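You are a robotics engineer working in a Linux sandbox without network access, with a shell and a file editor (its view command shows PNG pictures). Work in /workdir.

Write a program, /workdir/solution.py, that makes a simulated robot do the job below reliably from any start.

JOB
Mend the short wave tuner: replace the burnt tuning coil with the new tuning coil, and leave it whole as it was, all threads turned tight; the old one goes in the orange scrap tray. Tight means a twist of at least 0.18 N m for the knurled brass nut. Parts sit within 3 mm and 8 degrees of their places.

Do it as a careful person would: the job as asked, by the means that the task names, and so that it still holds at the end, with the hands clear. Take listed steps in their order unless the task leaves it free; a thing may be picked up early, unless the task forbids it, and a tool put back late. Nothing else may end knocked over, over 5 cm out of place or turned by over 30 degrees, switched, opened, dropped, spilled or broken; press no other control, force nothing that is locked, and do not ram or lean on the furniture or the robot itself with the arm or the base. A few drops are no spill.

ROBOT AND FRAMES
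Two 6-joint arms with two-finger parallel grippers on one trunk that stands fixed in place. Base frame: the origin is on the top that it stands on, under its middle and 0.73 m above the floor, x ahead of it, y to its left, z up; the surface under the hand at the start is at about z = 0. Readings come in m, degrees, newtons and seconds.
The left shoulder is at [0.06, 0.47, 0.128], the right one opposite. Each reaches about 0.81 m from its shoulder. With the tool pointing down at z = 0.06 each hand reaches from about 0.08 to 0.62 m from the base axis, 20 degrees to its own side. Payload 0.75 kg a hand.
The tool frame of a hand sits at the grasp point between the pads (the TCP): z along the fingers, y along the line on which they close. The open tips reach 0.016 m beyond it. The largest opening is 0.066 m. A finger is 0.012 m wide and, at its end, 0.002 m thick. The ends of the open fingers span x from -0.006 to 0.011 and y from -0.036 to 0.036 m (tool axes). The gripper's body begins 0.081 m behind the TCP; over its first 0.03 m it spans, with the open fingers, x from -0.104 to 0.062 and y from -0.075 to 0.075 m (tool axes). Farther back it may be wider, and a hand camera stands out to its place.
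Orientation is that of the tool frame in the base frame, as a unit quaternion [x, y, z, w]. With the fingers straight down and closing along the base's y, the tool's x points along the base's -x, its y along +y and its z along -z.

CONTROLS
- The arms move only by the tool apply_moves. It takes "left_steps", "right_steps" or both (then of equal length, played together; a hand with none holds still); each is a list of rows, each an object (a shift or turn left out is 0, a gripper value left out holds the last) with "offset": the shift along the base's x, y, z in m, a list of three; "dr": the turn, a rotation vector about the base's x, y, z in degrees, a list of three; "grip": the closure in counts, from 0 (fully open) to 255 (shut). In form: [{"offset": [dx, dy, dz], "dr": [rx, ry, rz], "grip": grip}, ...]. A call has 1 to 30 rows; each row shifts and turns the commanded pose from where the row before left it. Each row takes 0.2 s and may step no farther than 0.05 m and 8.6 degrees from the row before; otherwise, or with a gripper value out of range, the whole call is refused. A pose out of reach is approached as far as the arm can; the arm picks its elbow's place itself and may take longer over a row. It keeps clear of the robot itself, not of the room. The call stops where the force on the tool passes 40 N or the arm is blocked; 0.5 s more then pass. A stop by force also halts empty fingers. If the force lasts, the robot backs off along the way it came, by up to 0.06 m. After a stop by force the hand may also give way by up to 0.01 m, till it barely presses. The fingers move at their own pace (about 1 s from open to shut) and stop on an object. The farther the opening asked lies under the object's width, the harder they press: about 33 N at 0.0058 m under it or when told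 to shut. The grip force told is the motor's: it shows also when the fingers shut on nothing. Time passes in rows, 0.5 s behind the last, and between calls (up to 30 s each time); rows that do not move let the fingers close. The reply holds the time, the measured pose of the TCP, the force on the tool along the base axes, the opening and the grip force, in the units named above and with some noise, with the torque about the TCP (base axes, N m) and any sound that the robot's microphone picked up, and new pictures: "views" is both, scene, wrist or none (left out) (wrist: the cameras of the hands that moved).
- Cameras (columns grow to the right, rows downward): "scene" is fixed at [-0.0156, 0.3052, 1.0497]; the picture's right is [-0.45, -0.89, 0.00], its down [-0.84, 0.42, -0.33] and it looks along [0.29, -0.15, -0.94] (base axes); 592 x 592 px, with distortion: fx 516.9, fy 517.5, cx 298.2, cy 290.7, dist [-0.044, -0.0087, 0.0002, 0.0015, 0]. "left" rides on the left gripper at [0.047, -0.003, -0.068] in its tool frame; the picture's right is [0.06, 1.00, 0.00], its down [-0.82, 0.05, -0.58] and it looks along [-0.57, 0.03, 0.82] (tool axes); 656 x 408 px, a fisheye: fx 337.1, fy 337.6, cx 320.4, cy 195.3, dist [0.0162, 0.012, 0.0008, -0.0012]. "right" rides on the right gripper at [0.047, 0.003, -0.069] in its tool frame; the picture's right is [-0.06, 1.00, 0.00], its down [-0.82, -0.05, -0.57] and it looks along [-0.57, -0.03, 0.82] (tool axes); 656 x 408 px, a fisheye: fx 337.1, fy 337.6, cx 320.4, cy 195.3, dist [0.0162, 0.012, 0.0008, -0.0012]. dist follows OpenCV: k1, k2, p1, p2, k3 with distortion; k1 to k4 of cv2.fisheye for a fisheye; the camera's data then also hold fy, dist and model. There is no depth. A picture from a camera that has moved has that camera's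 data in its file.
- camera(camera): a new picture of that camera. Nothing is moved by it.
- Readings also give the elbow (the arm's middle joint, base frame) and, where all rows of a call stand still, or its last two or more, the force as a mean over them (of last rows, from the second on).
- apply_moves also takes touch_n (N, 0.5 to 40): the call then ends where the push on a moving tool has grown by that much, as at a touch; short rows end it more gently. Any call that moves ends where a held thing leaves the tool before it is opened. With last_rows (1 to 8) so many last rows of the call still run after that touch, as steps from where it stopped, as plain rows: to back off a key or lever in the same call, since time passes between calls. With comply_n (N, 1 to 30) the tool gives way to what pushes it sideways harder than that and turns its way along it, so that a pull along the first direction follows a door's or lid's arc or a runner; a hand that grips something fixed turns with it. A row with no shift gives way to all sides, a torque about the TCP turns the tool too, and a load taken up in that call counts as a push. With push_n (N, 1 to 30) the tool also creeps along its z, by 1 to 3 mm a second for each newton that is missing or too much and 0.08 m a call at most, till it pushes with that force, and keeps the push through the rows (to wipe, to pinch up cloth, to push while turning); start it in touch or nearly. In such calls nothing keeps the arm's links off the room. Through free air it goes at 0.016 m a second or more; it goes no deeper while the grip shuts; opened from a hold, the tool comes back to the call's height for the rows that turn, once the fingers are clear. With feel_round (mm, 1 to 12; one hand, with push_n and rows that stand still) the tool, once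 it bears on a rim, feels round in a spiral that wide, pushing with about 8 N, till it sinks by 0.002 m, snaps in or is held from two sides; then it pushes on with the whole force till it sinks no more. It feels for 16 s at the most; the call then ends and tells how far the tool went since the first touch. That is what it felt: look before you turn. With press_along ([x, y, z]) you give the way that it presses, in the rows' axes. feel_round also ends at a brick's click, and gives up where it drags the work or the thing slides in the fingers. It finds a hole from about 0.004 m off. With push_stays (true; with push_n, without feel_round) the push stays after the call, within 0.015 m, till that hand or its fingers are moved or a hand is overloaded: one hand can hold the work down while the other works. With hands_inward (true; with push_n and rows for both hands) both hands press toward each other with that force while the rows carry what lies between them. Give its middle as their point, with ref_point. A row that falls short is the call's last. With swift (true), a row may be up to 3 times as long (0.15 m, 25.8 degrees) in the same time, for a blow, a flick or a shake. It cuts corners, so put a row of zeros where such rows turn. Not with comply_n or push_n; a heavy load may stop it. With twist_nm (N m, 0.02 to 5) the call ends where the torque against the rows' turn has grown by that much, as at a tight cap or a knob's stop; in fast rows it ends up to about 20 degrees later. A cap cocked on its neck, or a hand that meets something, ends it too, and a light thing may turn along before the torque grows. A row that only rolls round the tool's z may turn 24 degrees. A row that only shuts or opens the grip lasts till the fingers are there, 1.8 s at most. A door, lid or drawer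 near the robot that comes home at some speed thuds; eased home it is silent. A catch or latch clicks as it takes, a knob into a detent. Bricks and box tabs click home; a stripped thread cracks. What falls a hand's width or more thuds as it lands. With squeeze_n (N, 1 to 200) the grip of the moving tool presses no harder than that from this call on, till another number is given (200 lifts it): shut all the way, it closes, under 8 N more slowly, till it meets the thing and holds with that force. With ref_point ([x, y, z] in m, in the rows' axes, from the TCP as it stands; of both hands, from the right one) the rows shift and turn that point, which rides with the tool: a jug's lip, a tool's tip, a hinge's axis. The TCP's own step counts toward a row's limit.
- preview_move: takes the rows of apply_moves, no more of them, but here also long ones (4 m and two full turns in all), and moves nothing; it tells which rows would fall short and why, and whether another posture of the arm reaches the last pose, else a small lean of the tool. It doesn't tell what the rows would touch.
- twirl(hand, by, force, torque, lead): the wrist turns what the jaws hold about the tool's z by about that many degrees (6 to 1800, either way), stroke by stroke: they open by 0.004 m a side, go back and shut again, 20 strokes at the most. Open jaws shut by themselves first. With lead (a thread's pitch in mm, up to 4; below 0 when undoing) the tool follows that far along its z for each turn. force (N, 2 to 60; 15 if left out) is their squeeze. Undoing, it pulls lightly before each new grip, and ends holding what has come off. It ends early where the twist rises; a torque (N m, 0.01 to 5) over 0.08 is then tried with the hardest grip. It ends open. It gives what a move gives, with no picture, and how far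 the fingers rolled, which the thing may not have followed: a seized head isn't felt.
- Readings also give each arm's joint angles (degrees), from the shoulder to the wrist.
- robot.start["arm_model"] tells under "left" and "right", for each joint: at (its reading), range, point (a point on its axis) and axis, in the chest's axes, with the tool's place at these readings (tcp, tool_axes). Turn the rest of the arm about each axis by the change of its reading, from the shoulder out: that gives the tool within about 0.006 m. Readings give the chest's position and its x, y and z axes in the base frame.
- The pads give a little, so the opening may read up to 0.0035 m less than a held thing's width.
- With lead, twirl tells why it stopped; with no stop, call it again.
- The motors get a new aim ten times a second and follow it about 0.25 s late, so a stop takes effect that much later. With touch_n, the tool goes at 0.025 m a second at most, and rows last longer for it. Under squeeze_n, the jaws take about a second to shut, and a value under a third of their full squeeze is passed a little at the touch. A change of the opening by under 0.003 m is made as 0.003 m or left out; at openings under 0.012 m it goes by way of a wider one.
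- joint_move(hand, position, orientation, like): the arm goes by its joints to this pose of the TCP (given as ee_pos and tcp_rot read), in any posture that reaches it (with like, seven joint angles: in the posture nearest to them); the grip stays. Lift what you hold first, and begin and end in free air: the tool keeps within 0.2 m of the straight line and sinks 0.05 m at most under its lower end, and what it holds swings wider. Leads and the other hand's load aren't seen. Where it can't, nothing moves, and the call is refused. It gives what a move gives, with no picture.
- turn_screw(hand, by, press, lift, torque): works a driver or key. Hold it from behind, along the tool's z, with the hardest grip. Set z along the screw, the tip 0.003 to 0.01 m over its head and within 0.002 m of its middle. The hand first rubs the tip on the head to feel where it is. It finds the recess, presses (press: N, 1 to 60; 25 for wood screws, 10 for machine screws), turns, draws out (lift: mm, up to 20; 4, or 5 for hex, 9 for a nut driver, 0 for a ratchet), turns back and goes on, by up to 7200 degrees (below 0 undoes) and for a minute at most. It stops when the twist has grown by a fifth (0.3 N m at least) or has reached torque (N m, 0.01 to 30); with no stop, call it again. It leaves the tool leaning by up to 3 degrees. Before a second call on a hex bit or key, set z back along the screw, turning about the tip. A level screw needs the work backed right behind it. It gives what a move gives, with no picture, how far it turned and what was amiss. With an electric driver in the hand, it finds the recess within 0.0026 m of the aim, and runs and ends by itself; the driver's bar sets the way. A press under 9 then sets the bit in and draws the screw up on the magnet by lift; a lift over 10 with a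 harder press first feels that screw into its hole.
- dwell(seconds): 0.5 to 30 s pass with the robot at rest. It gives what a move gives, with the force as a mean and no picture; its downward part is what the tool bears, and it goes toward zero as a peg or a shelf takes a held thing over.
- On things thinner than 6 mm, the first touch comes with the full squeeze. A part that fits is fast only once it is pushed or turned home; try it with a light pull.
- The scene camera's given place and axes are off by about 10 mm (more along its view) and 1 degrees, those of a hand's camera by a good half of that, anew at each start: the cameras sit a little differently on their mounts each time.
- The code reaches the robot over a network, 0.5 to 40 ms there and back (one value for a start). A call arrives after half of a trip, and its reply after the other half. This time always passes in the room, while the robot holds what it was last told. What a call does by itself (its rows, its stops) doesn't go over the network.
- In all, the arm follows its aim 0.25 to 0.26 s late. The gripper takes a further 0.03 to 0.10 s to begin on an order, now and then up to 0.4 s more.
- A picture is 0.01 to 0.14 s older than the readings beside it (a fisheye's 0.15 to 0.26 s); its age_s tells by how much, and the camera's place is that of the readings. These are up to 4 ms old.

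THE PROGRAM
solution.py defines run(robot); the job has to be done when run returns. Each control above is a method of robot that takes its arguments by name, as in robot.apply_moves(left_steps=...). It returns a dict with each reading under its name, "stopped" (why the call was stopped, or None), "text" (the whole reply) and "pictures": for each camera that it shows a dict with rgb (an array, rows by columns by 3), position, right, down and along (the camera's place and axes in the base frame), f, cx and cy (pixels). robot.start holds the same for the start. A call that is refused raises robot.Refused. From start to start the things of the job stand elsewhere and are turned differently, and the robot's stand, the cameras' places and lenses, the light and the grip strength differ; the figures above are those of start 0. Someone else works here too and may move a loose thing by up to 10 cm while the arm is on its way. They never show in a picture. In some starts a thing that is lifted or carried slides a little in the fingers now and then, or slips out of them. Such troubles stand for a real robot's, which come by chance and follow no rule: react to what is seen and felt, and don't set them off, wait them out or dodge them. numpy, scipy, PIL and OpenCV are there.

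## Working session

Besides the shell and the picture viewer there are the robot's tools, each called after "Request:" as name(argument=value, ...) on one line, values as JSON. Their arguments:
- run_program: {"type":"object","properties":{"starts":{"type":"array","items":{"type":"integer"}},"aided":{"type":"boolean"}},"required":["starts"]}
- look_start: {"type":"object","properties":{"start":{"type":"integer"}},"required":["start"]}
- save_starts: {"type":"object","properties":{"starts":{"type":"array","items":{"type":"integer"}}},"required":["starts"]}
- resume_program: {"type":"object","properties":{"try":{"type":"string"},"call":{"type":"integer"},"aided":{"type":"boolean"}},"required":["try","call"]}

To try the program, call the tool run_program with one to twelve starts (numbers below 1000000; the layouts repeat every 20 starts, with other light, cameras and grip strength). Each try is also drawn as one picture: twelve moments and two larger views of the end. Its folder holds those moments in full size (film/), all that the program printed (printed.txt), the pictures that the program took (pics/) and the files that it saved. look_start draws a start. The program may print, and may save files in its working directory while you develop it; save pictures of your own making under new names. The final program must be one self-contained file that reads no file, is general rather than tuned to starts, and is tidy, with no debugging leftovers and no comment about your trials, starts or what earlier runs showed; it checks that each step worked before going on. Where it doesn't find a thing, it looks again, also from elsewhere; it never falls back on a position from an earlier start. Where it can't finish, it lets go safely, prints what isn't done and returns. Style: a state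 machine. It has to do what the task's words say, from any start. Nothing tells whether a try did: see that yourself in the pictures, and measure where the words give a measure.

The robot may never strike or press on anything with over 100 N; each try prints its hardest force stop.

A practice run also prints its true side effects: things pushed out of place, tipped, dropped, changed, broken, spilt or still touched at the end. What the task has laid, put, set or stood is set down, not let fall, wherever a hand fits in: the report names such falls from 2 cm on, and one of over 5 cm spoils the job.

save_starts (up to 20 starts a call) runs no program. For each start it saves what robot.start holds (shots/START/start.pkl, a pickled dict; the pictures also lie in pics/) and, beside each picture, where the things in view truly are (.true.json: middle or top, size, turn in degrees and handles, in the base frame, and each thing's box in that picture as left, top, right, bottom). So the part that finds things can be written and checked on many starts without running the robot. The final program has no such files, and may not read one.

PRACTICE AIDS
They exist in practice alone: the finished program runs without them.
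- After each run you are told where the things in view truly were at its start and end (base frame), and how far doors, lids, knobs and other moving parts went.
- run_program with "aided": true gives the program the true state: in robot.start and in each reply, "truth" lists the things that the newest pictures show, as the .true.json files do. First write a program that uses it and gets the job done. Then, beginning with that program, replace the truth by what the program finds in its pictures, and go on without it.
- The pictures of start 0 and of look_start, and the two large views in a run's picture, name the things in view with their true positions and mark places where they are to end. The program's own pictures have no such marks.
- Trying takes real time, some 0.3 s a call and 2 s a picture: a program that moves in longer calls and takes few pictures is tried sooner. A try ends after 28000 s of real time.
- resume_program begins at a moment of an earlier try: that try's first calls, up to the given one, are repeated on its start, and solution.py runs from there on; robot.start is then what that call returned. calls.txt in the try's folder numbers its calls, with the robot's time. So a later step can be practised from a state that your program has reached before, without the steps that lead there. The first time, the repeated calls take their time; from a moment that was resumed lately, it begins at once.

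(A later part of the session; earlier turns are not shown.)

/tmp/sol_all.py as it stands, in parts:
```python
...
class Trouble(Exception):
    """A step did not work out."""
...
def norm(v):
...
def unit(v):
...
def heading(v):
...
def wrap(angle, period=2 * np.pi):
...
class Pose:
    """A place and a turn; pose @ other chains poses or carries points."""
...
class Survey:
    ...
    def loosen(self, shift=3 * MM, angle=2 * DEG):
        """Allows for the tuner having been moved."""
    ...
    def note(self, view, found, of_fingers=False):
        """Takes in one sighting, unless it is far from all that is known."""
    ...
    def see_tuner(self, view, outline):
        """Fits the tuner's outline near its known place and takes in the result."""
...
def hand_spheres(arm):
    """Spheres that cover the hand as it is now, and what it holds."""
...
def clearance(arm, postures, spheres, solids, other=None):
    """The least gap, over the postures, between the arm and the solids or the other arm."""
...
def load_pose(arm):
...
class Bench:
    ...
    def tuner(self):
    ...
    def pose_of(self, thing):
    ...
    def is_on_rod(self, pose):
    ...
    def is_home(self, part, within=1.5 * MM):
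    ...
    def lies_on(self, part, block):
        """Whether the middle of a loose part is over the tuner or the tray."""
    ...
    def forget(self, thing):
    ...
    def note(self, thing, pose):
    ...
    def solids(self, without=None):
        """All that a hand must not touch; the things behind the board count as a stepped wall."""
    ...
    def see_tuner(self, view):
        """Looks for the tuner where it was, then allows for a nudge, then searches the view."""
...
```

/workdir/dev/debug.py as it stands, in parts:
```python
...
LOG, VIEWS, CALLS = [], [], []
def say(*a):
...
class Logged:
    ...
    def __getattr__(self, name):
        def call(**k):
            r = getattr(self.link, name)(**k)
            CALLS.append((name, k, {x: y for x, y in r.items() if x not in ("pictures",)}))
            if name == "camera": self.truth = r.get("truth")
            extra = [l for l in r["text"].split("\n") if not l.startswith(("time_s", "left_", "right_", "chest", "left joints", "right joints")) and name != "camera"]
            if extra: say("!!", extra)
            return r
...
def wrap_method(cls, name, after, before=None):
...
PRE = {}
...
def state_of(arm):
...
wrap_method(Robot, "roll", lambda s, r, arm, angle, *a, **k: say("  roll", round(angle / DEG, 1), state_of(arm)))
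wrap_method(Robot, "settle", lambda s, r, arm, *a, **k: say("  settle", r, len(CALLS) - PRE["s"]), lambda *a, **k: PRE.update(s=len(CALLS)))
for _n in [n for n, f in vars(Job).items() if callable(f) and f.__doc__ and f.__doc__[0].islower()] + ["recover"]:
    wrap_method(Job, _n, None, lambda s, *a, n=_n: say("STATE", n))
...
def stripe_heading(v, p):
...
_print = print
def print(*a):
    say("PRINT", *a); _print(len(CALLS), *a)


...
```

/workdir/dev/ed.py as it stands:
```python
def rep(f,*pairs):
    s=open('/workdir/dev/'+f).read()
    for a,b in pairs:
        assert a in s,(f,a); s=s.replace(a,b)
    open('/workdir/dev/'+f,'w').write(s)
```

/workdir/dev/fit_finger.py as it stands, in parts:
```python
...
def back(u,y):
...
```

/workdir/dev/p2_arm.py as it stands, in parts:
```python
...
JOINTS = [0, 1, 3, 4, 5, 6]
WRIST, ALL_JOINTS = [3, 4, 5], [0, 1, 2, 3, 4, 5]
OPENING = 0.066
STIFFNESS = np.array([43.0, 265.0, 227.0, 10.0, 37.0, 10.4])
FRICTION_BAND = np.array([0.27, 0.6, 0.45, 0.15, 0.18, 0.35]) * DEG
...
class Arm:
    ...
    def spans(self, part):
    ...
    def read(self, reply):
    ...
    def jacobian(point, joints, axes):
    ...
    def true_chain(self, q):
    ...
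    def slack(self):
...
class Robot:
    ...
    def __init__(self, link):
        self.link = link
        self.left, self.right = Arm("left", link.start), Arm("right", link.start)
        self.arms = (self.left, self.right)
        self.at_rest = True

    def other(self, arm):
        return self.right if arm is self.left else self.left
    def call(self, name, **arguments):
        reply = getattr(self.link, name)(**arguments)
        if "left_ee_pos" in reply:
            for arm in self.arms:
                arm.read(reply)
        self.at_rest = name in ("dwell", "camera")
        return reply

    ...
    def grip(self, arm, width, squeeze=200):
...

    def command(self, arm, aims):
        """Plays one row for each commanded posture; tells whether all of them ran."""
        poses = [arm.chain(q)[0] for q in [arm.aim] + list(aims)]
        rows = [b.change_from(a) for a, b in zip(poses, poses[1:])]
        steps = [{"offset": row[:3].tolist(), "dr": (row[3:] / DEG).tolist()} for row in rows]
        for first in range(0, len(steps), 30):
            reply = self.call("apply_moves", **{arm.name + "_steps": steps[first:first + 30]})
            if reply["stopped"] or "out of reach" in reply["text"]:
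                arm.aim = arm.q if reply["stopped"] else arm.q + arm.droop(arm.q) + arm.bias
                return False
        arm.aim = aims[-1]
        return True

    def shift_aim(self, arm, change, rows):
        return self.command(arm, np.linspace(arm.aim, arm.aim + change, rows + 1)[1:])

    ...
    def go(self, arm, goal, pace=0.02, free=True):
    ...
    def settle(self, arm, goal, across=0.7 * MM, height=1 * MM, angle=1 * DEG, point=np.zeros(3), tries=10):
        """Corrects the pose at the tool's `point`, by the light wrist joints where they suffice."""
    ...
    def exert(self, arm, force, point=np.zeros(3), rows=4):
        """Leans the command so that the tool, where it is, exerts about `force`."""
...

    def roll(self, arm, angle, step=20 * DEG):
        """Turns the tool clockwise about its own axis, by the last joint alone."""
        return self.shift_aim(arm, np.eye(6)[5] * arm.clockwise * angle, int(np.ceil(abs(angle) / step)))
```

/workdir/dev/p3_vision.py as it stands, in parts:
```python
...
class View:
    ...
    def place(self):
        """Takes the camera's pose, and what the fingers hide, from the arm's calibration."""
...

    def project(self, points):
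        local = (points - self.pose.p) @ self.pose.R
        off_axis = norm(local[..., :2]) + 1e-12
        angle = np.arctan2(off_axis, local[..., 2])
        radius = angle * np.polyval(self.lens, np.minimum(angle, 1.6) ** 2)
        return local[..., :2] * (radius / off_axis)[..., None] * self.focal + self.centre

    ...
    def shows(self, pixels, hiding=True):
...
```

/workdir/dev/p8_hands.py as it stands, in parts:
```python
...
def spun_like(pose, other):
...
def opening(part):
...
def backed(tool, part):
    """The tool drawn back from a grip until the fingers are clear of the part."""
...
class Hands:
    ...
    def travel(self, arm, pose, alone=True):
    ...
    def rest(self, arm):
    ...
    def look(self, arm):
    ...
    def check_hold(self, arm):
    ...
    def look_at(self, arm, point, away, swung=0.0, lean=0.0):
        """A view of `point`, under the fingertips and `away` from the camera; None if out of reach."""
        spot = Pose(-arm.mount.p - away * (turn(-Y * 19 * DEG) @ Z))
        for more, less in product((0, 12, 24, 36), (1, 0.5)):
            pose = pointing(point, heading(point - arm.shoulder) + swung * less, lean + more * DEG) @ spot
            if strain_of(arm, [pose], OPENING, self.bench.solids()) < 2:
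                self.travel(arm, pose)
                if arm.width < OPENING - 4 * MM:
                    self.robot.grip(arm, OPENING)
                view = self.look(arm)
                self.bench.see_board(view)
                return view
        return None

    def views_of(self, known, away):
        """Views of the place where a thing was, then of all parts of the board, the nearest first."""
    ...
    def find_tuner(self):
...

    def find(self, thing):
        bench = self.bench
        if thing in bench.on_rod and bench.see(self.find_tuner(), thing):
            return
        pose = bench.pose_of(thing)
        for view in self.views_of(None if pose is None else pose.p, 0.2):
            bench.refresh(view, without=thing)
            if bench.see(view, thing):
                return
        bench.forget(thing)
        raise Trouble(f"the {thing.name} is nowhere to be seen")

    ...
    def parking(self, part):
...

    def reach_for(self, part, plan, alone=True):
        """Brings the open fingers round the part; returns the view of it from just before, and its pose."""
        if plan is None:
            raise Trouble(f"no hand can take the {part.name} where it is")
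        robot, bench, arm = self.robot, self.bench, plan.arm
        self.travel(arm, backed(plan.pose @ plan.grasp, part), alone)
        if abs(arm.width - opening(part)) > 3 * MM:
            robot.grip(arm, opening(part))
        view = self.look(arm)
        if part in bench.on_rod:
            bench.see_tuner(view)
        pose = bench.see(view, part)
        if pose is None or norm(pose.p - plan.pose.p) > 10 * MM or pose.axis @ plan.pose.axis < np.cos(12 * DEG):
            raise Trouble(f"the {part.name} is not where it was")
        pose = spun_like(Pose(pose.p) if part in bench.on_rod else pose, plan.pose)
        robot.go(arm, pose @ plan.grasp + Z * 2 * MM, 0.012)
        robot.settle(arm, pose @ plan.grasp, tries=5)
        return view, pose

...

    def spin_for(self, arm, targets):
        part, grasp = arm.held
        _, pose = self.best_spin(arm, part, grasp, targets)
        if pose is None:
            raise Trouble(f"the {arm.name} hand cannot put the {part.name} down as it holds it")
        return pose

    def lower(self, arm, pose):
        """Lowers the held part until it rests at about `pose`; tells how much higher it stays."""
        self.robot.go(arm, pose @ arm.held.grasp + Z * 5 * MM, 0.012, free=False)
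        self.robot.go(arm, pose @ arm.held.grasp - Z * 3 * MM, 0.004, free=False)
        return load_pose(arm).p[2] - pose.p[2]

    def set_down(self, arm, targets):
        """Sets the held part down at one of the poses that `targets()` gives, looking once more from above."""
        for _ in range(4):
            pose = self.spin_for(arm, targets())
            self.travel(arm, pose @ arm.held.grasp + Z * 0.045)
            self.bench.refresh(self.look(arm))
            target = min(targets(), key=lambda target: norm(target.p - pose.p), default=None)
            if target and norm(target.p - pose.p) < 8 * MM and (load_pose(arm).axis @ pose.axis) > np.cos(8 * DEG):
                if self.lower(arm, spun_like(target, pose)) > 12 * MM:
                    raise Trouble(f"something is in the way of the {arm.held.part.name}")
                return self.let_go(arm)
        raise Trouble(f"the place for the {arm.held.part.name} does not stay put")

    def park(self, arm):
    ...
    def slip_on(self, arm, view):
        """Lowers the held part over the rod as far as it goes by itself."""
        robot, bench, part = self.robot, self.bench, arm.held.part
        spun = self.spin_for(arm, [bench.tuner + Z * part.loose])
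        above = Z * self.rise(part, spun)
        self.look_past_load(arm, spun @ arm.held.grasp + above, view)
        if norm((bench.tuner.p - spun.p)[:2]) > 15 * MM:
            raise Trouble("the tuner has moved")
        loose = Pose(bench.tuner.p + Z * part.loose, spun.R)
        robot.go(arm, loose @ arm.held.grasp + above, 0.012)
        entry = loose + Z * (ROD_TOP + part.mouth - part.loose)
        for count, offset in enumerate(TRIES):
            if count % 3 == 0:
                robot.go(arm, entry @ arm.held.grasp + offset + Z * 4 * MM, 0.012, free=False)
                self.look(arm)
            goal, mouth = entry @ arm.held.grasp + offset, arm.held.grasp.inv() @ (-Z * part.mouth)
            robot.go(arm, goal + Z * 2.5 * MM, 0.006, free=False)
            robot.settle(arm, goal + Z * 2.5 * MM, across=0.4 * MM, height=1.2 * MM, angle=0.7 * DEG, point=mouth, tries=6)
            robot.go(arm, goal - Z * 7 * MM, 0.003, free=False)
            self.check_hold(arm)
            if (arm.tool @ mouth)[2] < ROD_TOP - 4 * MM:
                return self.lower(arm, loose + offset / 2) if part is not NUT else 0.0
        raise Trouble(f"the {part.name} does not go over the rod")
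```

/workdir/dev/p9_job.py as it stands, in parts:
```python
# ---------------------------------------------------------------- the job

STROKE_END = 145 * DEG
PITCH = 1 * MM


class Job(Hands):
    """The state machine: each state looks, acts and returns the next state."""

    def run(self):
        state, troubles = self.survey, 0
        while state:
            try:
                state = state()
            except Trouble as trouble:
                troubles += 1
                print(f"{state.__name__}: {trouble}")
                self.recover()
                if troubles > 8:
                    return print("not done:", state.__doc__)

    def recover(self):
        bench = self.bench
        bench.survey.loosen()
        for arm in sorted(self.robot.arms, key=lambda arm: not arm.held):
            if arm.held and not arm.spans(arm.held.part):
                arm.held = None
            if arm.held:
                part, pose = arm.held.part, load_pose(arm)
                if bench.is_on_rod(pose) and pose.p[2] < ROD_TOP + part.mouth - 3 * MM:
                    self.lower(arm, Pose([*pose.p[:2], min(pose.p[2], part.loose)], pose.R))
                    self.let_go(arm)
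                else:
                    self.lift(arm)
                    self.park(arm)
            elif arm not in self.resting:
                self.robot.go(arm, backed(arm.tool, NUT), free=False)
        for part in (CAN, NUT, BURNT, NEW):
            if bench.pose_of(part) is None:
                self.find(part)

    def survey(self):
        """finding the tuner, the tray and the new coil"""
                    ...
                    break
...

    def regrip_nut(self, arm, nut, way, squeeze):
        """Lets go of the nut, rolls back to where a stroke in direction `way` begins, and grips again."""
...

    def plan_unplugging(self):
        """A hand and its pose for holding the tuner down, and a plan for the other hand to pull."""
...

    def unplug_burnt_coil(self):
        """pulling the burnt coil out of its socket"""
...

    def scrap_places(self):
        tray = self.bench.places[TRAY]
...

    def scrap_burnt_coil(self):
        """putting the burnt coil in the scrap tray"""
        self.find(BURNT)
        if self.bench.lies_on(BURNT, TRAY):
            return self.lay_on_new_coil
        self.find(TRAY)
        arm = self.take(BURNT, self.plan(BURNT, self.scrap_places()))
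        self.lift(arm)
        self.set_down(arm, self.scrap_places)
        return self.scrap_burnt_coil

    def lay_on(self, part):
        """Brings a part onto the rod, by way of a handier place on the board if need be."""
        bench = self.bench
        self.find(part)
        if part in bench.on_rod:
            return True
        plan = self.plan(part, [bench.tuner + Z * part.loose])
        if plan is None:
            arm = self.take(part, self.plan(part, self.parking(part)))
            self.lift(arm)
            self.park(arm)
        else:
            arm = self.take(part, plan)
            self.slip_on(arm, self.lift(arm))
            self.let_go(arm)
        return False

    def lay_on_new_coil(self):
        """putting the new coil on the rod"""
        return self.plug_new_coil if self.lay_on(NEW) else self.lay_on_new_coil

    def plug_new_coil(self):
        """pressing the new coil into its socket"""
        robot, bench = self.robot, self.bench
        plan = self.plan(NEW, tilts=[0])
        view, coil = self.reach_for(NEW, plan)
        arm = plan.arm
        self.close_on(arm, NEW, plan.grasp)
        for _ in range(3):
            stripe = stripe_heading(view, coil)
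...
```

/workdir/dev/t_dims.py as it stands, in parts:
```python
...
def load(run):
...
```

```bash
cd /workdir/dev; cat > e_tmp.py <<'EOF'
from ed import rep
rep('p2_arm.py',
('''        self.at_rest = True

    def other''','''        self.at_rest, self.heard = True, ""

    def other'''),
('''        self.at_rest = name in ("dwell", "camera")
''','''        self.at_rest, self.heard = name in ("dwell", "camera"), str(reply.get("heard"))
'''),
('def command(self, arm, aims):','def command(self, arm, aims, **stops):'),
('''steps[first:first + 30]})''','''steps[first:first + 30]}, **stops)'''),
('''    def shift_aim(self, arm, change, rows):
        return self.command(arm, np.linspace(arm.aim, arm.aim + change, rows + 1)[1:])''',
'''    def shift_aim(self, arm, change, rows, **stops):
        return self.command(arm, np.linspace(arm.aim, arm.aim + change, rows + 1)[1:], **stops)'''),
('''    def roll(self, arm, angle, step=20 * DEG):
        """Turns the tool clockwise about its own axis, by the last joint alone."""
        return self.shift_aim(arm, np.eye(6)[5] * arm.clockwise * angle, int(np.ceil(abs(angle) / step)))
''','''    def feel(self, arm, rise, point=np.zeros(3)):
        """Lightly raises or lowers the tool's `point`; tells whether nothing held it back.

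        Only the shoulder moves, so that no sticking joint can send the point astray.
        """
        goal, moved = (arm.tool @ point)[2] + rise, np.inf
        for _ in range(10):
            tool, joints, axes = arm.true_chain(arm.q)
            left = np.sign(rise) * (goal - (tool @ point)[2])
            rate = np.sign(rise) * arm.jacobian(tool @ point, joints, axes)[2, SHOULDER]
            lead = np.sign(rate) * arm.slack[SHOULDER] - arm.band[SHOULDER]
            if left < 0.7 * MM:
                return True
            if lead > LIGHT_FORCE * abs(rate) / STIFFNESS[SHOULDER] and moved < 1 * MM:
                break
            step = min(left + 0.5 * MM, 2.5 * MM) / rate + np.sign(rate) * max(0, -lead)
            if not self.shift_aim(arm, np.eye(6)[SHOULDER] * step, 3):
                break
            moved = norm(arm.tool @ point - tool @ point)
        return False

    def roll(self, arm, angle, step=20 * DEG, **stops):
        """Turns the tool clockwise about its own axis, by the last joint alone."""
        return self.shift_aim(arm, np.eye(6)[5] * arm.clockwise * angle, int(abs(angle) / step) + 1, **stops)
'''),
('''WRIST, ALL_JOINTS = [3, 4, 5], [0, 1, 2, 3, 4, 5]
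OPENING = 0.066
''','''SHOULDER, WRIST, ALL_JOINTS = 1, [3, 4, 5], [0, 1, 2, 3, 4, 5]
OPENING, LIGHT_FORCE = 0.066, 4.0
'''))

s=open('p8_hands.py').read()
a=s.index('    def reach_for('); b=s.index('    def spin_for(')
s=s[:a]+'''    def sight(self, arm, part, expected):
        """A close view of a part that should be at `expected`, and the pose that it shows."""
        view = self.look(arm)
        if part in self.bench.on_rod:
            self.bench.see_tuner(view)
        pose = self.bench.see(view, part)
        if pose is None or norm(pose.p - expected.p) > 10 * MM or pose.axis @ expected.axis < np.cos(12 * DEG):
            raise Trouble(f"the {part.name} is not where it was")
        return view, spun_like(Pose(pose.p) if part in self.bench.on_rod else pose, expected)

    def take(self, part, plan, alone=True):
        """Grips the part as planned; returns the last view of it from before."""
        if plan is None:
            raise Trouble(f"no hand can take the {part.name} where it is")
        robot, arm = self.robot, plan.arm
        self.travel(arm, backed(plan.pose @ plan.grasp, part), alone)
        if abs(arm.width - opening(part)) > 3 * MM:
            robot.grip(arm, opening(part))
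        view, pose = self.sight(arm, part, plan.pose)
        robot.go(arm, pose @ plan.grasp + Z * 2 * MM, 0.012)
        robot.settle(arm, pose @ plan.grasp, tries=5)
        self.close_on(arm, part, plan.grasp)
        return view, pose

    def close_on(self, arm, part, grasp):
        self.robot.grip(arm, 0, part.squeeze)
        if not arm.spans(part):
            raise Trouble(f"the fingers missed the {part.name}")
        arm.held = Hold(part, grasp)
        if part in self.bench.on_rod:
            self.bench.survey.loosen(1 * MM, 0.5 * DEG)
        self.bench.forget(part)

    def lift(self, arm):
        start = arm.tool
        rise = self.rise(arm.held.part, load_pose(arm))
        if rise > 6 * MM and not self.robot.feel(arm, 6 * MM):
            raise Trouble(f"the {arm.held.part.name} does not come free")
        self.robot.go(arm, start + Z * rise, 0.012, free=False)
        return self.look(arm)

    def release(self, arm):
        part, pose = arm.held.part, load_pose(arm)
        self.robot.exert(arm, np.zeros(3), rows=2)
        self.robot.grip(arm, opening(part))
        arm.held = None
        self.bench.note(part, pose)
        if part in self.bench.on_rod:
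            self.bench.survey.loosen(1 * MM, 0.5 * DEG)

    def let_go(self, arm):
        part = arm.held.part
        self.release(arm)
        self.robot.go(arm, backed(arm.tool, part), 0.015, free=False)

'''+s[b:]
a=s.index('    def lower('); b=s.index('    def set_down(')
s=s[:a]+'''    def lower(self, arm, pose):
        """Lowers the held part until it rests at about `pose`; tells how much higher it stays."""
        if load_pose(arm).p[2] > pose.p[2] + 6 * MM:
            self.robot.go(arm, pose @ arm.held.grasp + Z * 4 * MM, 0.01, free=False)
        self.robot.feel(arm, min(pose.p[2] - load_pose(arm).p[2], 0) - 6 * MM)
        return load_pose(arm).p[2] - pose.p[2]

'''+s[b:]
a=s.index('            robot.go(arm, goal + Z * 2.5 * MM, 0.006')
s=s[:a]+'''            robot.go(arm, goal + Z * 2.5 * MM, 0.006, free=False)
            robot.settle(arm, goal + Z * 2.5 * MM, across=0.35 * MM, height=1.3 * MM, angle=0.8 * DEG, point=mouth, tries=6)
            robot.feel(arm, ROD_TOP - 5 * MM - (arm.tool @ mouth)[2], mouth)
            self.check_hold(arm)
            if (arm.tool @ mouth)[2] < ROD_TOP - 3 * MM:
                return self.lower(arm, loose + offset / 2)
        raise Trouble(f"the {part.name} does not go over the rod")

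'''
s=s.replace("self.bench.solids()) < 2:","self.bench.solids()) < 1:")
s=s.replace('''    def find(self, thing):
        bench = self.bench
        if thing in bench.on_rod and bench.see(self.find_tuner(), thing):
            return
        pose = bench.pose_of(thing)
        for view in self.views_of(None if pose is None else pose.p, 0.2):''','''    def find(self, thing, near=None):
        bench = self.bench
        if thing in bench.on_rod and bench.see(self.find_tuner(), thing):
            return
        pose = bench.pose_of(thing)
        for view in self.views_of(near if pose is None else pose.p, 0.2):''')
open('p8_hands.py','w').write(s)

s=open('p9_job.py').read()
a=s.index('    def survey('); b=s.index('    def regrip_nut('); survey=s[a:b]
a=s.index('    def plan_unplugging('); b=s.index('    def unplug_burnt_coil('); plan_unplugging=s[a:b]
a=s.index('    def scrap_places('); b=s.index('    def scrap_burnt_coil('); scrap_places=s[a:b]
s='''# ---------------------------------------------------------------- the job

STROKE_END = 145 * DEG
HOLD_SPOT, FINGERTIP = np.array([0, -0.039, DECK]), np.array([0.004, 0, 0.017])
# Twists on the nut beyond the wrist's own friction, in N m: aimed at, and accepted if the pads slip first.
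AIMED_TWIST, LEAST_TWIST = 0.27, 0.22


class Job(Hands):
    """The state machine: each state looks, acts and returns the next state."""

    def __init__(self, link):
        super().__init__(link)
        self.plugged = BURNT
        self.turns = 0.0
        self.idle_twists = []
        self.interrupted, self.dropped_at = None, None

    def run(self):
        state, troubles, in_a_row = self.survey, 0, 0
        for _ in range(150):
            try:
                state, in_a_row = state(), 0
            except (Trouble, self.robot.link.Refused) as trouble:
                print(f"Trouble in {state.__doc__}: {trouble}")
                troubles, in_a_row = troubles + 1, in_a_row + 1
                if state != self.recover:
                    self.interrupted = state
                state = self.recover
            if state is None:
                return print("The tuner is mended.")
            if troubles > 20 or in_a_row > 4:
                break
        self.give_up(self.interrupted if state == self.recover else state)

    def give_up(self, state):
        for arm in self.robot.arms:
            for action in (self.free_hand, self.rest):
                try:
                    action(arm)
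                except (Trouble, self.robot.link.Refused) as trouble:
                    print(f"Trouble in leaving off: {trouble}")
        print(f"Not done: {state.__doc__}, and the steps after it.")

    def free_hand(self, arm):
        """Puts down what the hand still holds, and draws it back from whatever it is near."""
        robot, bench = self.robot, self.bench
        if arm.held and not arm.spans(arm.held.part):
            self.dropped_at, arm.held = arm.tool.p * [1, 1, 0] + Z * 0.03, None
        if arm.held:
            part, pose = arm.held.part, load_pose(arm)
            if bench.is_on_rod(pose) and pose.p[2] < ROD_TOP + part.mouth - 3 * MM:
                self.lower(arm, Pose([*pose.p[:2], min(pose.p[2], part.loose)], pose.R))
                self.let_go(arm)
            else:
                self.lift(arm)
                self.park(arm)
        elif clearance(arm, [arm.q], hand_spheres(arm), bench.solids()) < 12 * MM:
            if arm.width > 3 * MM:
                robot.grip(arm, arm.width + 12 * MM)
            robot.go(arm, backed(arm.tool, CAN), 0.015, free=False)

    def recover(self):
        """getting the hands free and finding what is lost"""
        self.bench.survey.loosen()
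        self.resting.clear()
        for arm in sorted(self.robot.arms, key=lambda arm: not arm.held):
            self.free_hand(arm)
        if self.interrupted != self.survey:
            for part in (CAN, NUT, BURNT, NEW):
                if self.bench.pose_of(part) is None:
                    self.find(part, self.dropped_at)
        return self.interrupted

'''+survey+'''    def grip_nut(self):
        plan = self.plan(NUT, tilts=[0])
        self.take(NUT, plan)
        return plan.arm

    def regrip_nut(self, arm, way):
        """Lets go of the nut, rolls back to where a stroke in direction `way` begins, and grips again."""
        robot, grasp = self.robot, NUT.grasp(0.0, NUT.beyonds[0])
        self.release(arm)
        robot.roll(arm, -way * STROKE_END - arm.rolled)
        _, nut = self.sight(arm, NUT, arm.tool @ grasp.inv())
        robot.settle(arm, nut @ grasp, across=0.8 * MM, height=1.3 * MM, angle=2 * DEG, tries=4)
        self.close_on(arm, NUT, grasp)
        return nut.p[2]

    def take_off_nut(self):
        """taking off the nut"""
        robot = self.robot
        self.find(NUT)
        if NUT not in self.bench.on_rod:
            return self.take_off_can
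        arm = self.grip_nut()
        for _ in range(14):
            height = self.regrip_nut(arm, -1)
            robot.roll(arm, -STROKE_END - arm.rolled, 14 * DEG)
            self.check_hold(arm)
            if height > NUT.loose - 2.5 * MM and robot.feel(arm, 5 * MM):
                self.lift(arm)
                self.park(arm)
                return self.take_off_nut
        raise Trouble("the nut does not come off")

    def take_off_can(self):
        """taking off the can"""
        self.find(CAN)
        if CAN not in self.bench.on_rod:
            return self.unplug_burnt_coil
        self.put_aside(CAN)
        return self.take_off_can

    def put_aside(self, part):
        plan = self.plan(part, self.parking(part))
        self.take(part, plan)
        self.lift(plan.arm)
        self.park(plan.arm)

'''+plan_unplugging+'''    def hold_tuner_down(self, arm, pose):
        robot = self.robot
        self.travel(arm, backed(pose, BURNT))
        robot.grip(arm, 0, 30)
        robot.go(arm, pose + Z * 5 * MM, 0.012)
        robot.settle(arm, pose + Z * 4 * MM, across=1 * MM, height=2 * MM, tries=3)
        if robot.feel(arm, -12 * MM, FINGERTIP) or not robot.exert(arm, -Z * 21, FINGERTIP, rows=8):
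            raise Trouble("the hand does not come to rest on the tuner")
        self.bench.survey.loosen(1 * MM, 0.5 * DEG)

    def unplug_burnt_coil(self):
        """pulling the burnt coil out of its socket"""
        robot = self.robot
        if self.plugged is not BURNT:
            return self.scrap_burnt_coil
        self.find(BURNT)
        holder, pose, plan = self.plan_unplugging()
        self.hold_tuner_down(holder, pose)
        self.take(BURNT, plan, alone=False)
        arm, start, holding = plan.arm, plan.arm.tool, holder.tool
        inward = unit((arm.shoulder - start.p) * [1, 1, 0])
        for force in range(4, 42, 2):
            pulled = robot.exert(arm, force * (Z + 0.15 * inward), rows=2)
            self.check_hold(arm)
            if "pop" in robot.heard or arm.tool.p[2] - start.p[2] > 5 * MM + 3 * max(0, holder.tool.p[2] - holding.p[2]):
                self.plugged = None
            if self.plugged is None or not pulled or holder.tool.p[2] > holding.p[2] + 3 * MM:
                break
        if arm.tool.p[2] > start.p[2] + 14 * MM:
            robot.go(arm, start + Z * 10 * MM, 0.006, free=False)
        self.let_go(arm)
        robot.go(holder, backed(holder.tool, BURNT), 0.01, free=False)
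        self.bench.survey.loosen()
        if self.plugged:
            raise Trouble("the burnt coil does not come out")
        return self.scrap_burnt_coil

'''+scrap_places+'''    def scrap_burnt_coil(self):
        """putting the burnt coil in the scrap tray"""
        self.find(BURNT)
        if self.bench.lies_on(BURNT, TRAY):
            return self.lay_on_new_coil
        self.find(TRAY)
        plan = self.plan(BURNT, self.scrap_places())
        if plan is None:
            self.put_aside(BURNT)
        else:
            self.take(BURNT, plan)
            self.lift(plan.arm)
            self.set_down(plan.arm, self.scrap_places)
        return self.scrap_burnt_coil

    def lay_on(self, part):
        """Tells whether a part is on the rod; if not, brings it there or to a handier place on the board."""
        self.find(part)
        if part in self.bench.on_rod:
            return True
        plan = self.plan(part, [self.bench.tuner + Z * part.loose])
        if plan is None:
            self.put_aside(part)
        else:
            self.take(part, plan)
            self.slip_on(plan.arm, self.lift(plan.arm))
            self.let_go(plan.arm)
        return False

    def lay_on_new_coil(self):
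        """putting the new coil on the rod"""
        return self.plug_new_coil if self.lay_on(NEW) else self.lay_on_new_coil

    def align_pins(self, arm, view, coil):
        """Turns the held coil until the stripe over its pins runs along the tuner, as the socket does."""
        for _ in range(4):
            stripe = stripe_heading(view, coil)
            if stripe is None:
                raise Trouble("the coil's stripe is not to be seen")
            miss = wrap(stripe - heading(self.bench.tuner.R[:, 1]), np.pi)
            if abs(miss) < 2 * DEG:
                return
            self.robot.roll(arm, miss, 10 * DEG)
            view, coil = self.look(arm), load_pose(arm)
            view.uncover()

    def plug_new_coil(self):
        """pressing the new coil into its socket"""
        robot = self.robot
        if self.plugged is NEW:
            return self.put_on_can
        if not self.lay_on(NEW):
            return self.plug_new_coil
        plan = self.plan(NEW, tilts=[0])
        view, coil = self.take(NEW, plan)
        arm = plan.arm
        self.align_pins(arm, view, coil)
        for wiggle in np.array([0, 3, -6, 9, -12, 16, -20]) * DEG:
            robot.roll(arm, wiggle, 3 * DEG)
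            robot.feel(arm, -12 * MM)
            if load_pose(arm).p[2] < NEW.home + 4.5 * MM:
                break
        else:
            raise Trouble("the coil's pins do not find their holes")
        for force in range(8, 42, 2):
            if not robot.exert(arm, -Z * force, rows=2) or "snap" in robot.heard:
                break
        if "snap" in robot.heard or not robot.feel(arm, 4 * MM):
            self.plugged = NEW
        self.let_go(arm)
        if self.plugged is not NEW:
            raise Trouble("the new coil does not hold in its socket")
        return self.put_on_can

    def put_on_can(self):
        """putting the can back"""
        return self.lay_on_nut if self.lay_on(CAN) else self.put_on_can

    def lay_on_nut(self):
        """putting the nut on the rod"""
        self.turns = 0.0
        return self.tighten_nut if self.lay_on(NUT) else self.lay_on_nut

    def twist_nut(self, arm):
        """Turns the seated nut on in small steps; returns the greatest twist that it has taken."""
        robot, twists, best = self.robot, [], 0.0
        friction = np.median(self.idle_twists) if self.idle_twists else 0.1
        robot.exert(arm, -Z * 3)
        start = arm.tool.p
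        while len(twists) < 22 and best < AIMED_TWIST and norm((arm.tool.p - start)[:2]) < 1.5 * MM:
            robot.roll(arm, 0.7 * DEG)
            twists.append(arm.twist - friction)
            best = max(best, sum(twists[-3:]) / 3)
        return best

    def tighten_nut(self):
        """screwing the nut tight"""
        robot = self.robot
        if NUT not in self.bench.on_rod:
            return self.lay_on_nut
        arm = self.grip_nut()
        for _ in range(14):
            self.regrip_nut(arm, 1)
            robot.exert(arm, -Z * 1)
            begun = arm.rolled
            free = robot.roll(arm, STROKE_END - begun, 5 * DEG, twist_nm=0.1)
            self.turns += (arm.rolled - begun) / (2 * np.pi)
            self.check_hold(arm)
            if free:
                self.idle_twists.append(arm.twist)
            elif (twist := self.twist_nut(arm)) > LEAST_TWIST:
                print(f"The nut took {twist:.2f} N m after {self.turns:.1f} turns.")
                self.let_go(arm)
                return self.check_work
        self.lift(arm)
        raise Trouble("the nut does not get tight")

    def check_work(self):
        """checking the work"""
        bench = self.bench
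        self.find(NUT)
        if not bench.is_home(NUT, 3 * MM if self.turns > 4.5 else 1.7 * MM):
            return self.take_off_nut
        for arm in self.robot.arms:
            self.rest(arm)
        return None


def run(robot):
    Job(robot).run()
'''
open('p9_job.py','w').write(s)
rep('p3_vision.py',('''    def project(self, points):''','''    def uncover(self):
        self.covered[:] = 0
        self.place()

    def project(self, points):'''))
rep('debug.py',
('''wrap_method(Robot, "settle"''','''wrap_method(Robot, "feel", lambda s, r, arm, rise, *a, **k: say("  feel", round(rise * 1e3, 1), r, len(CALLS) - PRE["f"], state_of(arm)), lambda *a, **k: PRE.update(f=len(CALLS)))
wrap_method(Robot, "settle"'''),
(''' + ["recover"]:''',':'),
('''    say("PRINT", *a); _print(len(CALLS), *a)''','''    say("PRINT", *a); _print(len(CALLS), *a)'''),
('''"left joints", "right joints")) and''','''"left joints", "right joints", "truth")) and'''))
EOF
python3 e_tmp.py && rm e_tmp.py x_tight.py; cd ..; dev/build.sh dev/debug.py; python3 -m pyflakes solution.py 2>/dev/null | head
```

```text
2050 solution.py
```

Request:
run_program(starts=[2,0,5], aided=true)

```text
start 2: the program ran to its end; ended at 789 s after 609 calls; force stops 0; side effects: tuner nut is still touched; picture: runs/018_start2/film.png
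truly, at the start (base frame, m): screening can middle [0.345, -0.04, 0.092], turned -90.0 degrees; new tuning coil middle [0.265, 0.208, 0.026], turned 176.0 degrees; knurled brass nut middle [0.345, -0.04, 0.134], turned -90.0 degrees; orange scrap tray top [0.345, -0.28, 0.014], turned -90.0 degrees; tuner case middle [0.345, 0.0, 0.076], turned -90.0 degrees; orange scrap tray middle [0.345, -0.28, 0.025], turned -90.0 degrees; tuner repair board middle [0.365, 0.0, 0.01], turned -90.0 degrees; tuner leaflet middle [0.645, 0.228, 0.133], turned -90.0 degrees; blue antistatic t-shirt middle [0.635, -0.118, 0.049], its own corners (two of the hem, then the upper outer ends) [[0.543, -0.126, 0.01], [0.645, -0.098, 0.007], [0.554, -0.246, 0.017], [0.567, -0.058, 0.006]], the middle of its top edge [0.743, -0.149, 0.01], 12% lying open; washing basket middle [0.643, -0.14, 0.06], turned -90.0 degrees; yellow measuring lead middle [0.462, -0.472, 0.002]
truly, at the end (base frame, m): screening can middle [0.345, -0.04, 0.092], turned 20.0 degrees; new tuning coil middle [0.345, -0.041, 0.088], turned 91.0 degrees; knurled brass nut middle [0.281, -0.399, 0.189], turned 143.0 degrees; burnt tuning coil middle [0.342, -0.284, 0.03], turned 0.0 degrees; orange scrap tray top [0.345, -0.281, 0.014], turned -90.0 degrees; orange scrap tray middle [0.345, -0.281, 0.025], turned -90.0 degrees; black measuring lead middle [0.461, 0.472, 0.002]; yellow measuring lead middle [0.462, -0.472, 0.002]; red measuring lead middle [0.461, 0.525, 0.002]; blue measuring lead middle [0.461, -0.525, 0.002]; yellow test plug middle [0.592, -0.458, 0.007], turned -90.0 degrees; black test plug middle [0.592, 0.458, 0.007], turned -90.0 degrees; yellow test plug middle [0.592, -0.486, 0.007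], turned -90.0 degrees; black test plug middle [0.592, 0.486, 0.007], turned -90.0 degrees; blue test plug middle [0.592, -0.511, 0.007], turned -90.0 degrees; red test plug middle [0.592, 0.511, 0.007], turned -90.0 degrees
137 Trouble in taking off the nut: the nut does not come free
140 Trouble in getting the hands free and finding what is lost: the nut does not come free
172 Trouble in taking off the can: the can does not come free
189 Trouble in taking off the can: the can does not come free
207 Trouble in taking off the can: the can does not come free
230 Trouble in taking off the can: the can does not come free
442 Trouble in putting the can back: the can does not come free
445 Trouble in getting the hands free and finding what is lost: the can does not come free
473 Trouble in putting the can back: the can does not come free
501 Trouble in putting the can back: the can does not come free
580 Trouble in putting the nut on the rod: the nut does not come free
585 Trouble in getting the hands free and finding what is lost: the right hand cannot put the nut down as it holds it
590 Trouble in getting the hands free and finding what is lost: the right hand cannot put the nut down as it holds it
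596 Trouble in getting the hands free and finding what is lost: the right hand cannot put the nut down as it holds it
601 Trouble in getting the hands free and finding what is lost: the right hand cannot put the nut down as it holds it
608 Trouble in leaving off: the right hand cannot put the nut down as it holds it
609 Not done: putting the nut on the rod, and the steps after it.
calls 609 views 79 cpu 24

start 0: the program ran to its end; ended at 653 s after 508 calls; force stops 0; side effects: none; picture: runs/018_start0/film.png
truly, at the start (base frame, m): screening can middle [0.345, 0.06, 0.092], turned -90.0 degrees; new tuning coil middle [0.284, 0.272, 0.026], turned -174.0 degrees; knurled brass nut middle [0.345, 0.06, 0.134], turned -90.0 degrees; orange scrap tray top [0.345, -0.18, 0.014], turned -90.0 degrees; tuner case middle [0.345, 0.1, 0.076], turned -90.0 degrees; orange scrap tray middle [0.345, -0.18, 0.025], turned -90.0 degrees; tuner repair board middle [0.365, 0.1, 0.01], turned -90.0 degrees; tuner leaflet middle [0.645, 0.328, 0.133], turned -90.0 degrees; blue antistatic t-shirt middle [0.635, -0.018, 0.049], its own corners (two of the hem, then the upper outer ends) [[0.543, -0.026, 0.01], [0.645, 0.002, 0.007], [0.554, -0.146, 0.017], [0.567, 0.042, 0.006]], the middle of its top edge [0.743, -0.049, 0.01], 12% lying open; washing basket middle [0.643, -0.04, 0.06], turned -90.0 degrees; yellow measuring lead middle [0.462, -0.372, 0.002]
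truly, at the end (base frame, m): screening can middle [0.346, 0.059, 0.092], turned -91.0 degrees; knurled brass nut middle [0.239, 0.06, 0.017], turned -67.0 degrees; burnt tuning coil middle [0.348, -0.175, 0.03], turned 1.0 degrees; orange scrap tray top [0.345, -0.18, 0.014], turned -90.0 degrees; blue measuring lead middle [0.461, -0.425, 0.002]; yellow measuring lead middle [0.462, -0.372, 0.002]; orange scrap tray middle [0.345, -0.18, 0.025], turned -90.0 degrees; black measuring lead middle [0.461, 0.572, 0.002]; tuner case middle [0.345, 0.099, 0.076], turned -90.0 degrees; red measuring lead middle [0.461, 0.625, 0.002]; yellow test plug middle [0.592, -0.386, 0.007], turned -90.0 degrees; blue test plug middle [0.592, -0.411, 0.007], turned -90.0 degrees; yellow test plug middle [0.592, -0.358, 0.007], turned -90.0 degrees; blue test plug middle [0.592, -0.439, 0.007], turned -90.0 degrees; tuner repair board middle [0.365, 0.099, 0.01], turned -90.0 degrees; tuner leaflet middle [0.645, 0.328, 0.133], turned -90.0 degrees
113 Trouble in taking off the nut: the nut does not come free
148 Trouble in taking off the can: the can does not come free
168 Trouble in taking off the can: the can does not come free
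186 Trouble in taking off the can: the can does not come free
384 Trouble in putting the can back: the can does not come free
445 Trouble in putting the nut on the rod: no hand can take the nut where it is
449 Trouble in putting the nut on the rod: no hand can take the nut where it is
455 Trouble in putting the nut on the rod: no hand can take the nut where it is
459 Trouble in putting the nut on the rod: no hand can take the nut where it is
463 Trouble in putting the nut on the rod: no hand can take the nut where it is
467 Trouble in putting the nut on the rod: no hand can take the nut where it is
471 Trouble in putting the nut on the rod: no hand can take the nut where it is
475 Trouble in putting the nut on the rod: no hand can take the nut where it is
479 Trouble in putting the nut on the rod: no hand can take the nut where it is
483 Trouble in putting the nut on the rod: no hand can take the nut where it is
487 Trouble in putting the nut on the rod: no hand can take the nut where it is
491 Trouble in putting the nut on the rod: no hand can take the nut where it is
495 Trouble in putting the nut on the rod: no hand can take the nut where it is
499 Trouble in putting the nut on the rod: no hand can take the nut where it is
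503 Trouble in putting the nut on the rod: no hand can take the nut where it is
507 Trouble in putting the nut on the rod: no hand can take the nut where it is
508 Not done: putting the nut on the rod, and the steps after it.
calls 508 views 78 cpu 22

start 5: the program ran to its end; ended at 906 s after 624 calls; force stops 0; side effects: none; picture: runs/018_start5/film.png
truly, at the start (base frame, m): screening can middle [0.345, -0.09, 0.092], turned -90.0 degrees; new tuning coil middle [0.346, 0.277, 0.026], turned -175.0 degrees; knurled brass nut middle [0.345, -0.09, 0.134], turned -90.0 degrees; orange scrap tray top [0.345, -0.33, 0.014], turned -90.0 degrees; tuner case middle [0.345, -0.05, 0.076], turned -90.0 degrees; orange scrap tray middle [0.345, -0.33, 0.025], turned -90.0 degrees; tuner repair board middle [0.365, -0.05, 0.01], turned -90.0 degrees; blue antistatic t-shirt middle [0.635, -0.168, 0.049], its own corners (two of the hem, then the upper outer ends) [[0.543, -0.176, 0.01], [0.645, -0.148, 0.007], [0.554, -0.296, 0.017], [0.567, -0.108, 0.006]], the middle of its top edge [0.743, -0.199, 0.01], 12% lying open; washing basket middle [0.643, -0.19, 0.06], turned -90.0 degrees; yellow measuring lead middle [0.462, -0.522, 0.002]; tuner leaflet middle [0.645, 0.178, 0.133], turned -90.0 degrees; blue measuring lead middle [0.461, -0.575, 0.002]
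truly, at the end (base frame, m): screening can middle [0.343, -0.092, 0.092], turned -87.0 degrees; new tuning coil middle [0.344, -0.092, 0.088], turned 91.0 degrees; knurled brass nut middle [0.344, -0.092, 0.134], turned -105.0 degrees; burnt tuning coil middle [0.349, -0.333, 0.03], turned 1.0 degrees; orange scrap tray top [0.345, -0.331, 0.014], turned -90.0 degrees; orange scrap tray middle [0.345, -0.331, 0.025], turned -90.0 degrees; black measuring lead middle [0.461, 0.422, 0.002]; red measuring lead middle [0.461, 0.475, 0.002]; yellow measuring lead middle [0.462, -0.522, 0.002]; blue measuring lead middle [0.461, -0.575, 0.002]; black test plug middle [0.592, 0.408, 0.007], turned -90.0 degrees; black test plug middle [0.592, 0.436, 0.007], turned -90.0 degrees; red test plug middle [0.592, 0.461, 0.007], turned -90.0 degrees; red test plug middle [0.592, 0.489, 0.007], turned -90.0 degrees; yellow test plug middle [0.592, -0.508, 0.007], turned -90.0 degrees; yellow test plug middle [0.592, -0.536, 0.007], turned -90.0 degrees
207 Trouble in taking off the can: the can does not come free
584 Trouble in screwing the nut tight: the nut is not where it was
616 The nut took 0.30 N m after 6.0 turns.
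624 The tuner is mended.
calls 624 views 77 cpu 19
```

```bash
cd /workdir; grep -E "feel" runs/018_start2/log.txt runs/018_start0/log.txt | cut -d: -f2 | cut -c1-110 | awk 'NR%2' | head -50; python3 - <<'EOF'
import pickle,numpy as np
np.set_printoptions(precision=1,suppress=True)
d=pickle.load(open('runs/018_start2/views.pkl','rb'))
for i in list(range(166,173))+list(range(434,446)):
    n,k,r=d['calls'][i]
    st=k.get('right_steps',[])
    if st: print(i+1,len(st),np.sum([s.get('offset',[0,0,0]) for s in st],0)*1e3,np.array(r['right_ee_pos'])*1e3,r['right_joint angles'],r['right_wrist_force'])
EOF
```

```text
  89   feel 5.0 False 3 r w 25.4 F [ 2.4  4.2 -7.3] tw -0.08 load [  0.1  -0.1 145.7]
 111   feel 5.0 False 3 r w 25.4 F [  1.8   4.1 -10.3] tw 0.01 load [ -0.4  -0.4 145.9]
 136   feel 5.0 True 3 r w 25.1 F [5.1 6.4 0.6] tw -0.05 load [ -0.9  -0.3 151.9]
 140   feel 6.0 False 3 r w 25.1 F [ 0.3  1.5 -1.7] tw -0.02 load [ -1.9  -2.  157.5]
 152   feel -8.1 False 2 r w 25.1 F [-0.1 -0.5  8.3] tw 0.02 load [-106.2   -0.5   23.5]
 174   feel -8.9 False 2 r w 52.6 F [ 0.2 -2.5  4.1] tw -0.04 load [ -0.2   0.3 130.7]
 191   feel -6.0 False 2 r w 52.5 F [-1.4 -3.3  5.7] tw -0.01 load [ -0.6  -0.5 126.6]
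 210   feel -6.7 False 3 r w 52.3 F [-2.7 -3.4  2.5] tw 0.00 load [ -1.4  -0.8 126.5]
 234   feel -9.1 False 4 r w 52.3 F [-2.  -1.5  4. ] tw -0.01 load [ -1.2  -0.9 128.7]
 263   feel -10.0 False 4 r w 52.5 F [ 1.4  1.6 10.9] tw -0.05 load [114.2 -99.4  82. ]
 322   feel 6.0 True 5 r w 30.3 F [-1.4 -1.8 -3.7] tw -0.06 load [ -0.7   0.5 126.6]
 358   feel 6.0 True 2 r w 31.5 F [ 3.4  9.5 -0.8] tw 0.07 load [-85.  219.9  34.8]
 384   feel -11.8 False 4 r w 31.5 F [-2.  -0.8  7.2] tw 0.04 load [ -0.5   1.2 126.5]
 442   feel 6.0 False 2 r w 52.8 F [ 3.2  1.7 -1.1] tw -0.05 load [ 112.3 -100.    81.1]
 447   feel 6.0 True 2 r w 52.8 F [ 5.3  4.3 -1. ] tw 0.01 load [ 111.5 -100.1   92.1]
 473   feel 6.0 False 2 r w 52.6 F [ 1.2  1.3 -1.8] tw 0.08 load [ 116.5 -100.4   83.9]
 485   feel -12.1 False 3 r w 52.6 F [-3.  -2.2  5.1] tw 0.05 load [113.9 -99.9  82.7]
 505   feel 6.0 True 4 r w 51.7 F [ 4.9  3.9 -1.3] tw 0.01 load [ 114.3 -100.6   88. ]
 533   feel 6.0 True 6 r w 51.7 F [ 4.4  3.9 -1.1] tw 0.00 load [ 112.7 -100.4   88. ]
 559   feel -6.8 True 2 r w 51.7 F [-2.6 -3.2 -0.4] tw -0.03 load [ -0.2  -1.8 138.1]
 580   feel 6.0 False 2 r w 25.1 F [ 0.   2.6 -2.5] tw -0.01 load [-106.2   -3.5   21.1]
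 587   feel 6.0 True 2 r w 25.1 F [ 0.4  0.  -2.5] tw 0.01 load [-105.4   -1.7   75.7]
 598   feel 6.0 True 2 r w 25.1 F [ 1.   3.1 -1.3] tw -0.06 load [-104.5    1.   171.1]
  93   feel 5.0 False 2 l w 23.4 F [ 0.5 -2.8 -6.4] tw -0.03 load [ -0.2   0.2 146.1]
 112   feel 5.0 True 3 l w 23.4 F [ 3.6 -4.2 -0.2] tw 0.01 load [ -0.1   0.8 151.9]
 115   feel 6.0 True 2 l w 23.4 F [ 2.3 -3.6 -0.9] tw 0.02 load [ -1.    1.7 158.9]
 148   feel 6.0 False 2 l w 52.6 F [ 1.6 -3.5 -1.6] tw 0.02 load [  0.2  -0.  131.6]
 168   feel 6.0 False 4 l w 52.6 F [ 0.8 -1.9 -2.3] tw 0.00 load [ -0.8   1.5 130.6]
 186   feel 6.0 False 2 l w 52.6 F [ 2.5 -3.3 -1.1] tw 0.06 load [  0.3   0.7 128.2]
 206   feel 6.0 True 4 l w 52.2 F [ 2.2 -2.4 -1.6] tw 0.04 load [ -1.6   1.8 135.5]
 232   feel -12.0 False 3 r w 0.0 F [-3.5 -5.8  5.1] tw 0.02 tool [  2.8 -50.6  73.3]
 281   feel -10.1 False 2 r w 30.2 F [-1.7 -1.5 11.1] tw -0.09 load [   0.5 -269.4   32.9]
 324   feel -7.1 True 4 l w 31.7 F [-0.6 -1.1 -0.1] tw -0.00 load [ -0.4  -0.8 187.5]
 356   feel -12.0 False 3 l w 29.9 F [-1.5  1.3 11.3] tw -0.20 load [ -1.1   0.4 121.5]
 386   feel 6.0 True 2 l w 52.6 F [ 5.2 -4.3 -1.3] tw -0.02 load [120.4  59.   89.7]
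 412   feel 6.0 True 4 l w 52.6 F [ 6.5 -5.2 -1. ] tw -0.00 load [117.8  59.   88.8]
 435   feel -9.5 False 3 l w 52.6 F [-2.1  4.   7.4] tw -0.07 load [ -0.1  -0.3 128.6]
167 3 [ 5.4 -0.7  7.6] [344.5 -37.  118. ] [56.3, 34.2, 0.0, 60.6, 0.9, 84.8, 0.0] [1.1, 1.5, -0.2]
168 3 [-1.9 -2.5 -5.5] [343.7 -39.8 112.8] [56.2, 34.2, 0.0, 61.6, 1.0, 84.5, 0.3] [2.3, 3.5, 1.3]
169 3 [-2.1  4.5  4.9] [343.7 -38.1 115.7] [56.3, 34.2, 0.0, 61.1, 0.9, 84.7, 0.3] [0.4, 1.6, 0.3]
170 1 [0. 0. 0.] [343.6 -37.9 115.9] [56.3, 34.1, 0.0, 61.1, 0.9, 84.7, 0.3] [0.4, 0.4, 0.7]
171 3 [-0.1 -0.1  7.9] [343.8 -38.2 117.2] [56.4, 34.1, 0.0, 60.8, 0.9, 85.0, 0.2] [-0.2, 0.8, -1.2]
172 3 [-0.  -0.1  2.5] [344.  -37.7 117.6] [56.4, 34.1, 0.0, 60.8, 0.9, 84.9, 0.2] [1.0, 0.6, -0.7]
173 3 [  0.1   0.2 -17. ] [344.1 -37.3 117.8] [56.4, 34.1, 0.0, 60.8, 0.8, 84.8, 0.1] [-1.3, -1.2, 1.5]
435 3 [-0.1 -0.7 -1.8] [ 459.6 -136.7   70.9] [39.4, 36.1, 0.0, 66.3, 1.1, 76.9, 58.5] [-0.4, -0.6, 2.2]
436 3 [ 0.1 -0.9 -0.6] [ 459.4 -136.6   69.7] [39.4, 36.1, 0.0, 66.5, 1.1, 76.7, 58.5] [1.1, 1.9, 0.7]
437 3 [-1.2 -1.5  0.2] [ 457.3 -140.2   67.9] [39.4, 36.2, 0.0, 66.9, 0.8, 77.3, 58.6] [-0.6, -0.4, 0.2]
438 3 [5.6 5.4 6.7] [ 460.7 -135.9   71.9] [39.3, 36.4, 0.0, 65.7, 1.4, 77.2, 58.5] [-4.4, -3.7, 0.3]
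439 3 [-7.1 -1.2 -4.8] [ 458.6 -137.9   68.2] [39.3, 36.4, 0.0, 66.4, 1.3, 77.1, 58.4] [2.8, 1.7, 1.2]
440 1 [0. 0. 0.] [ 457.9 -138.3   68. ] [39.4, 36.4, 0.0, 66.5, 1.1, 77.3, 58.3] [0.4, 0.3, 1.1]
441 3 [0.5 0.4 8.2] [ 457.  -138.7   67.8] [39.4, 36.4, 0.0, 66.5, 1.2, 77.6, 58.3] [0.8, 0.9, -1.2]
442 3 [0.1 0.1 2.5] [ 457.5 -138.    68. ] [39.4, 36.3, 0.0, 66.5, 1.2, 77.3, 58.3] [3.2, 1.7, -1.1]
443 3 [0.1 0.1 2.5] [ 457.3 -138.3   69. ] [39.4, 36.1, 0.0, 66.7, 1.2, 77.2, 58.2] [3.7, 2.3, -1.0]
444 3 [0.1 0.1 2.5] [ 457.6 -137.8   72.1] [39.4, 35.8, 0.0, 66.7, 1.3, 77.1, 58.0] [5.5, 5.3, -0.6]
445 3 [0.1 0.1 2.5] [ 457.4 -137.8   73. ] [39.4, 35.6, 0.0, 66.9, 1.3, 77.0, 58.0] [4.9, 3.2, -0.7]
446 3 [0.1 0.1 2.5] [ 457.3 -137.5   75.8] [39.4, 35.3, 0.0, 66.9, 1.3, 77.0, 58.0] [5.7, 4.9, -0.6]
```

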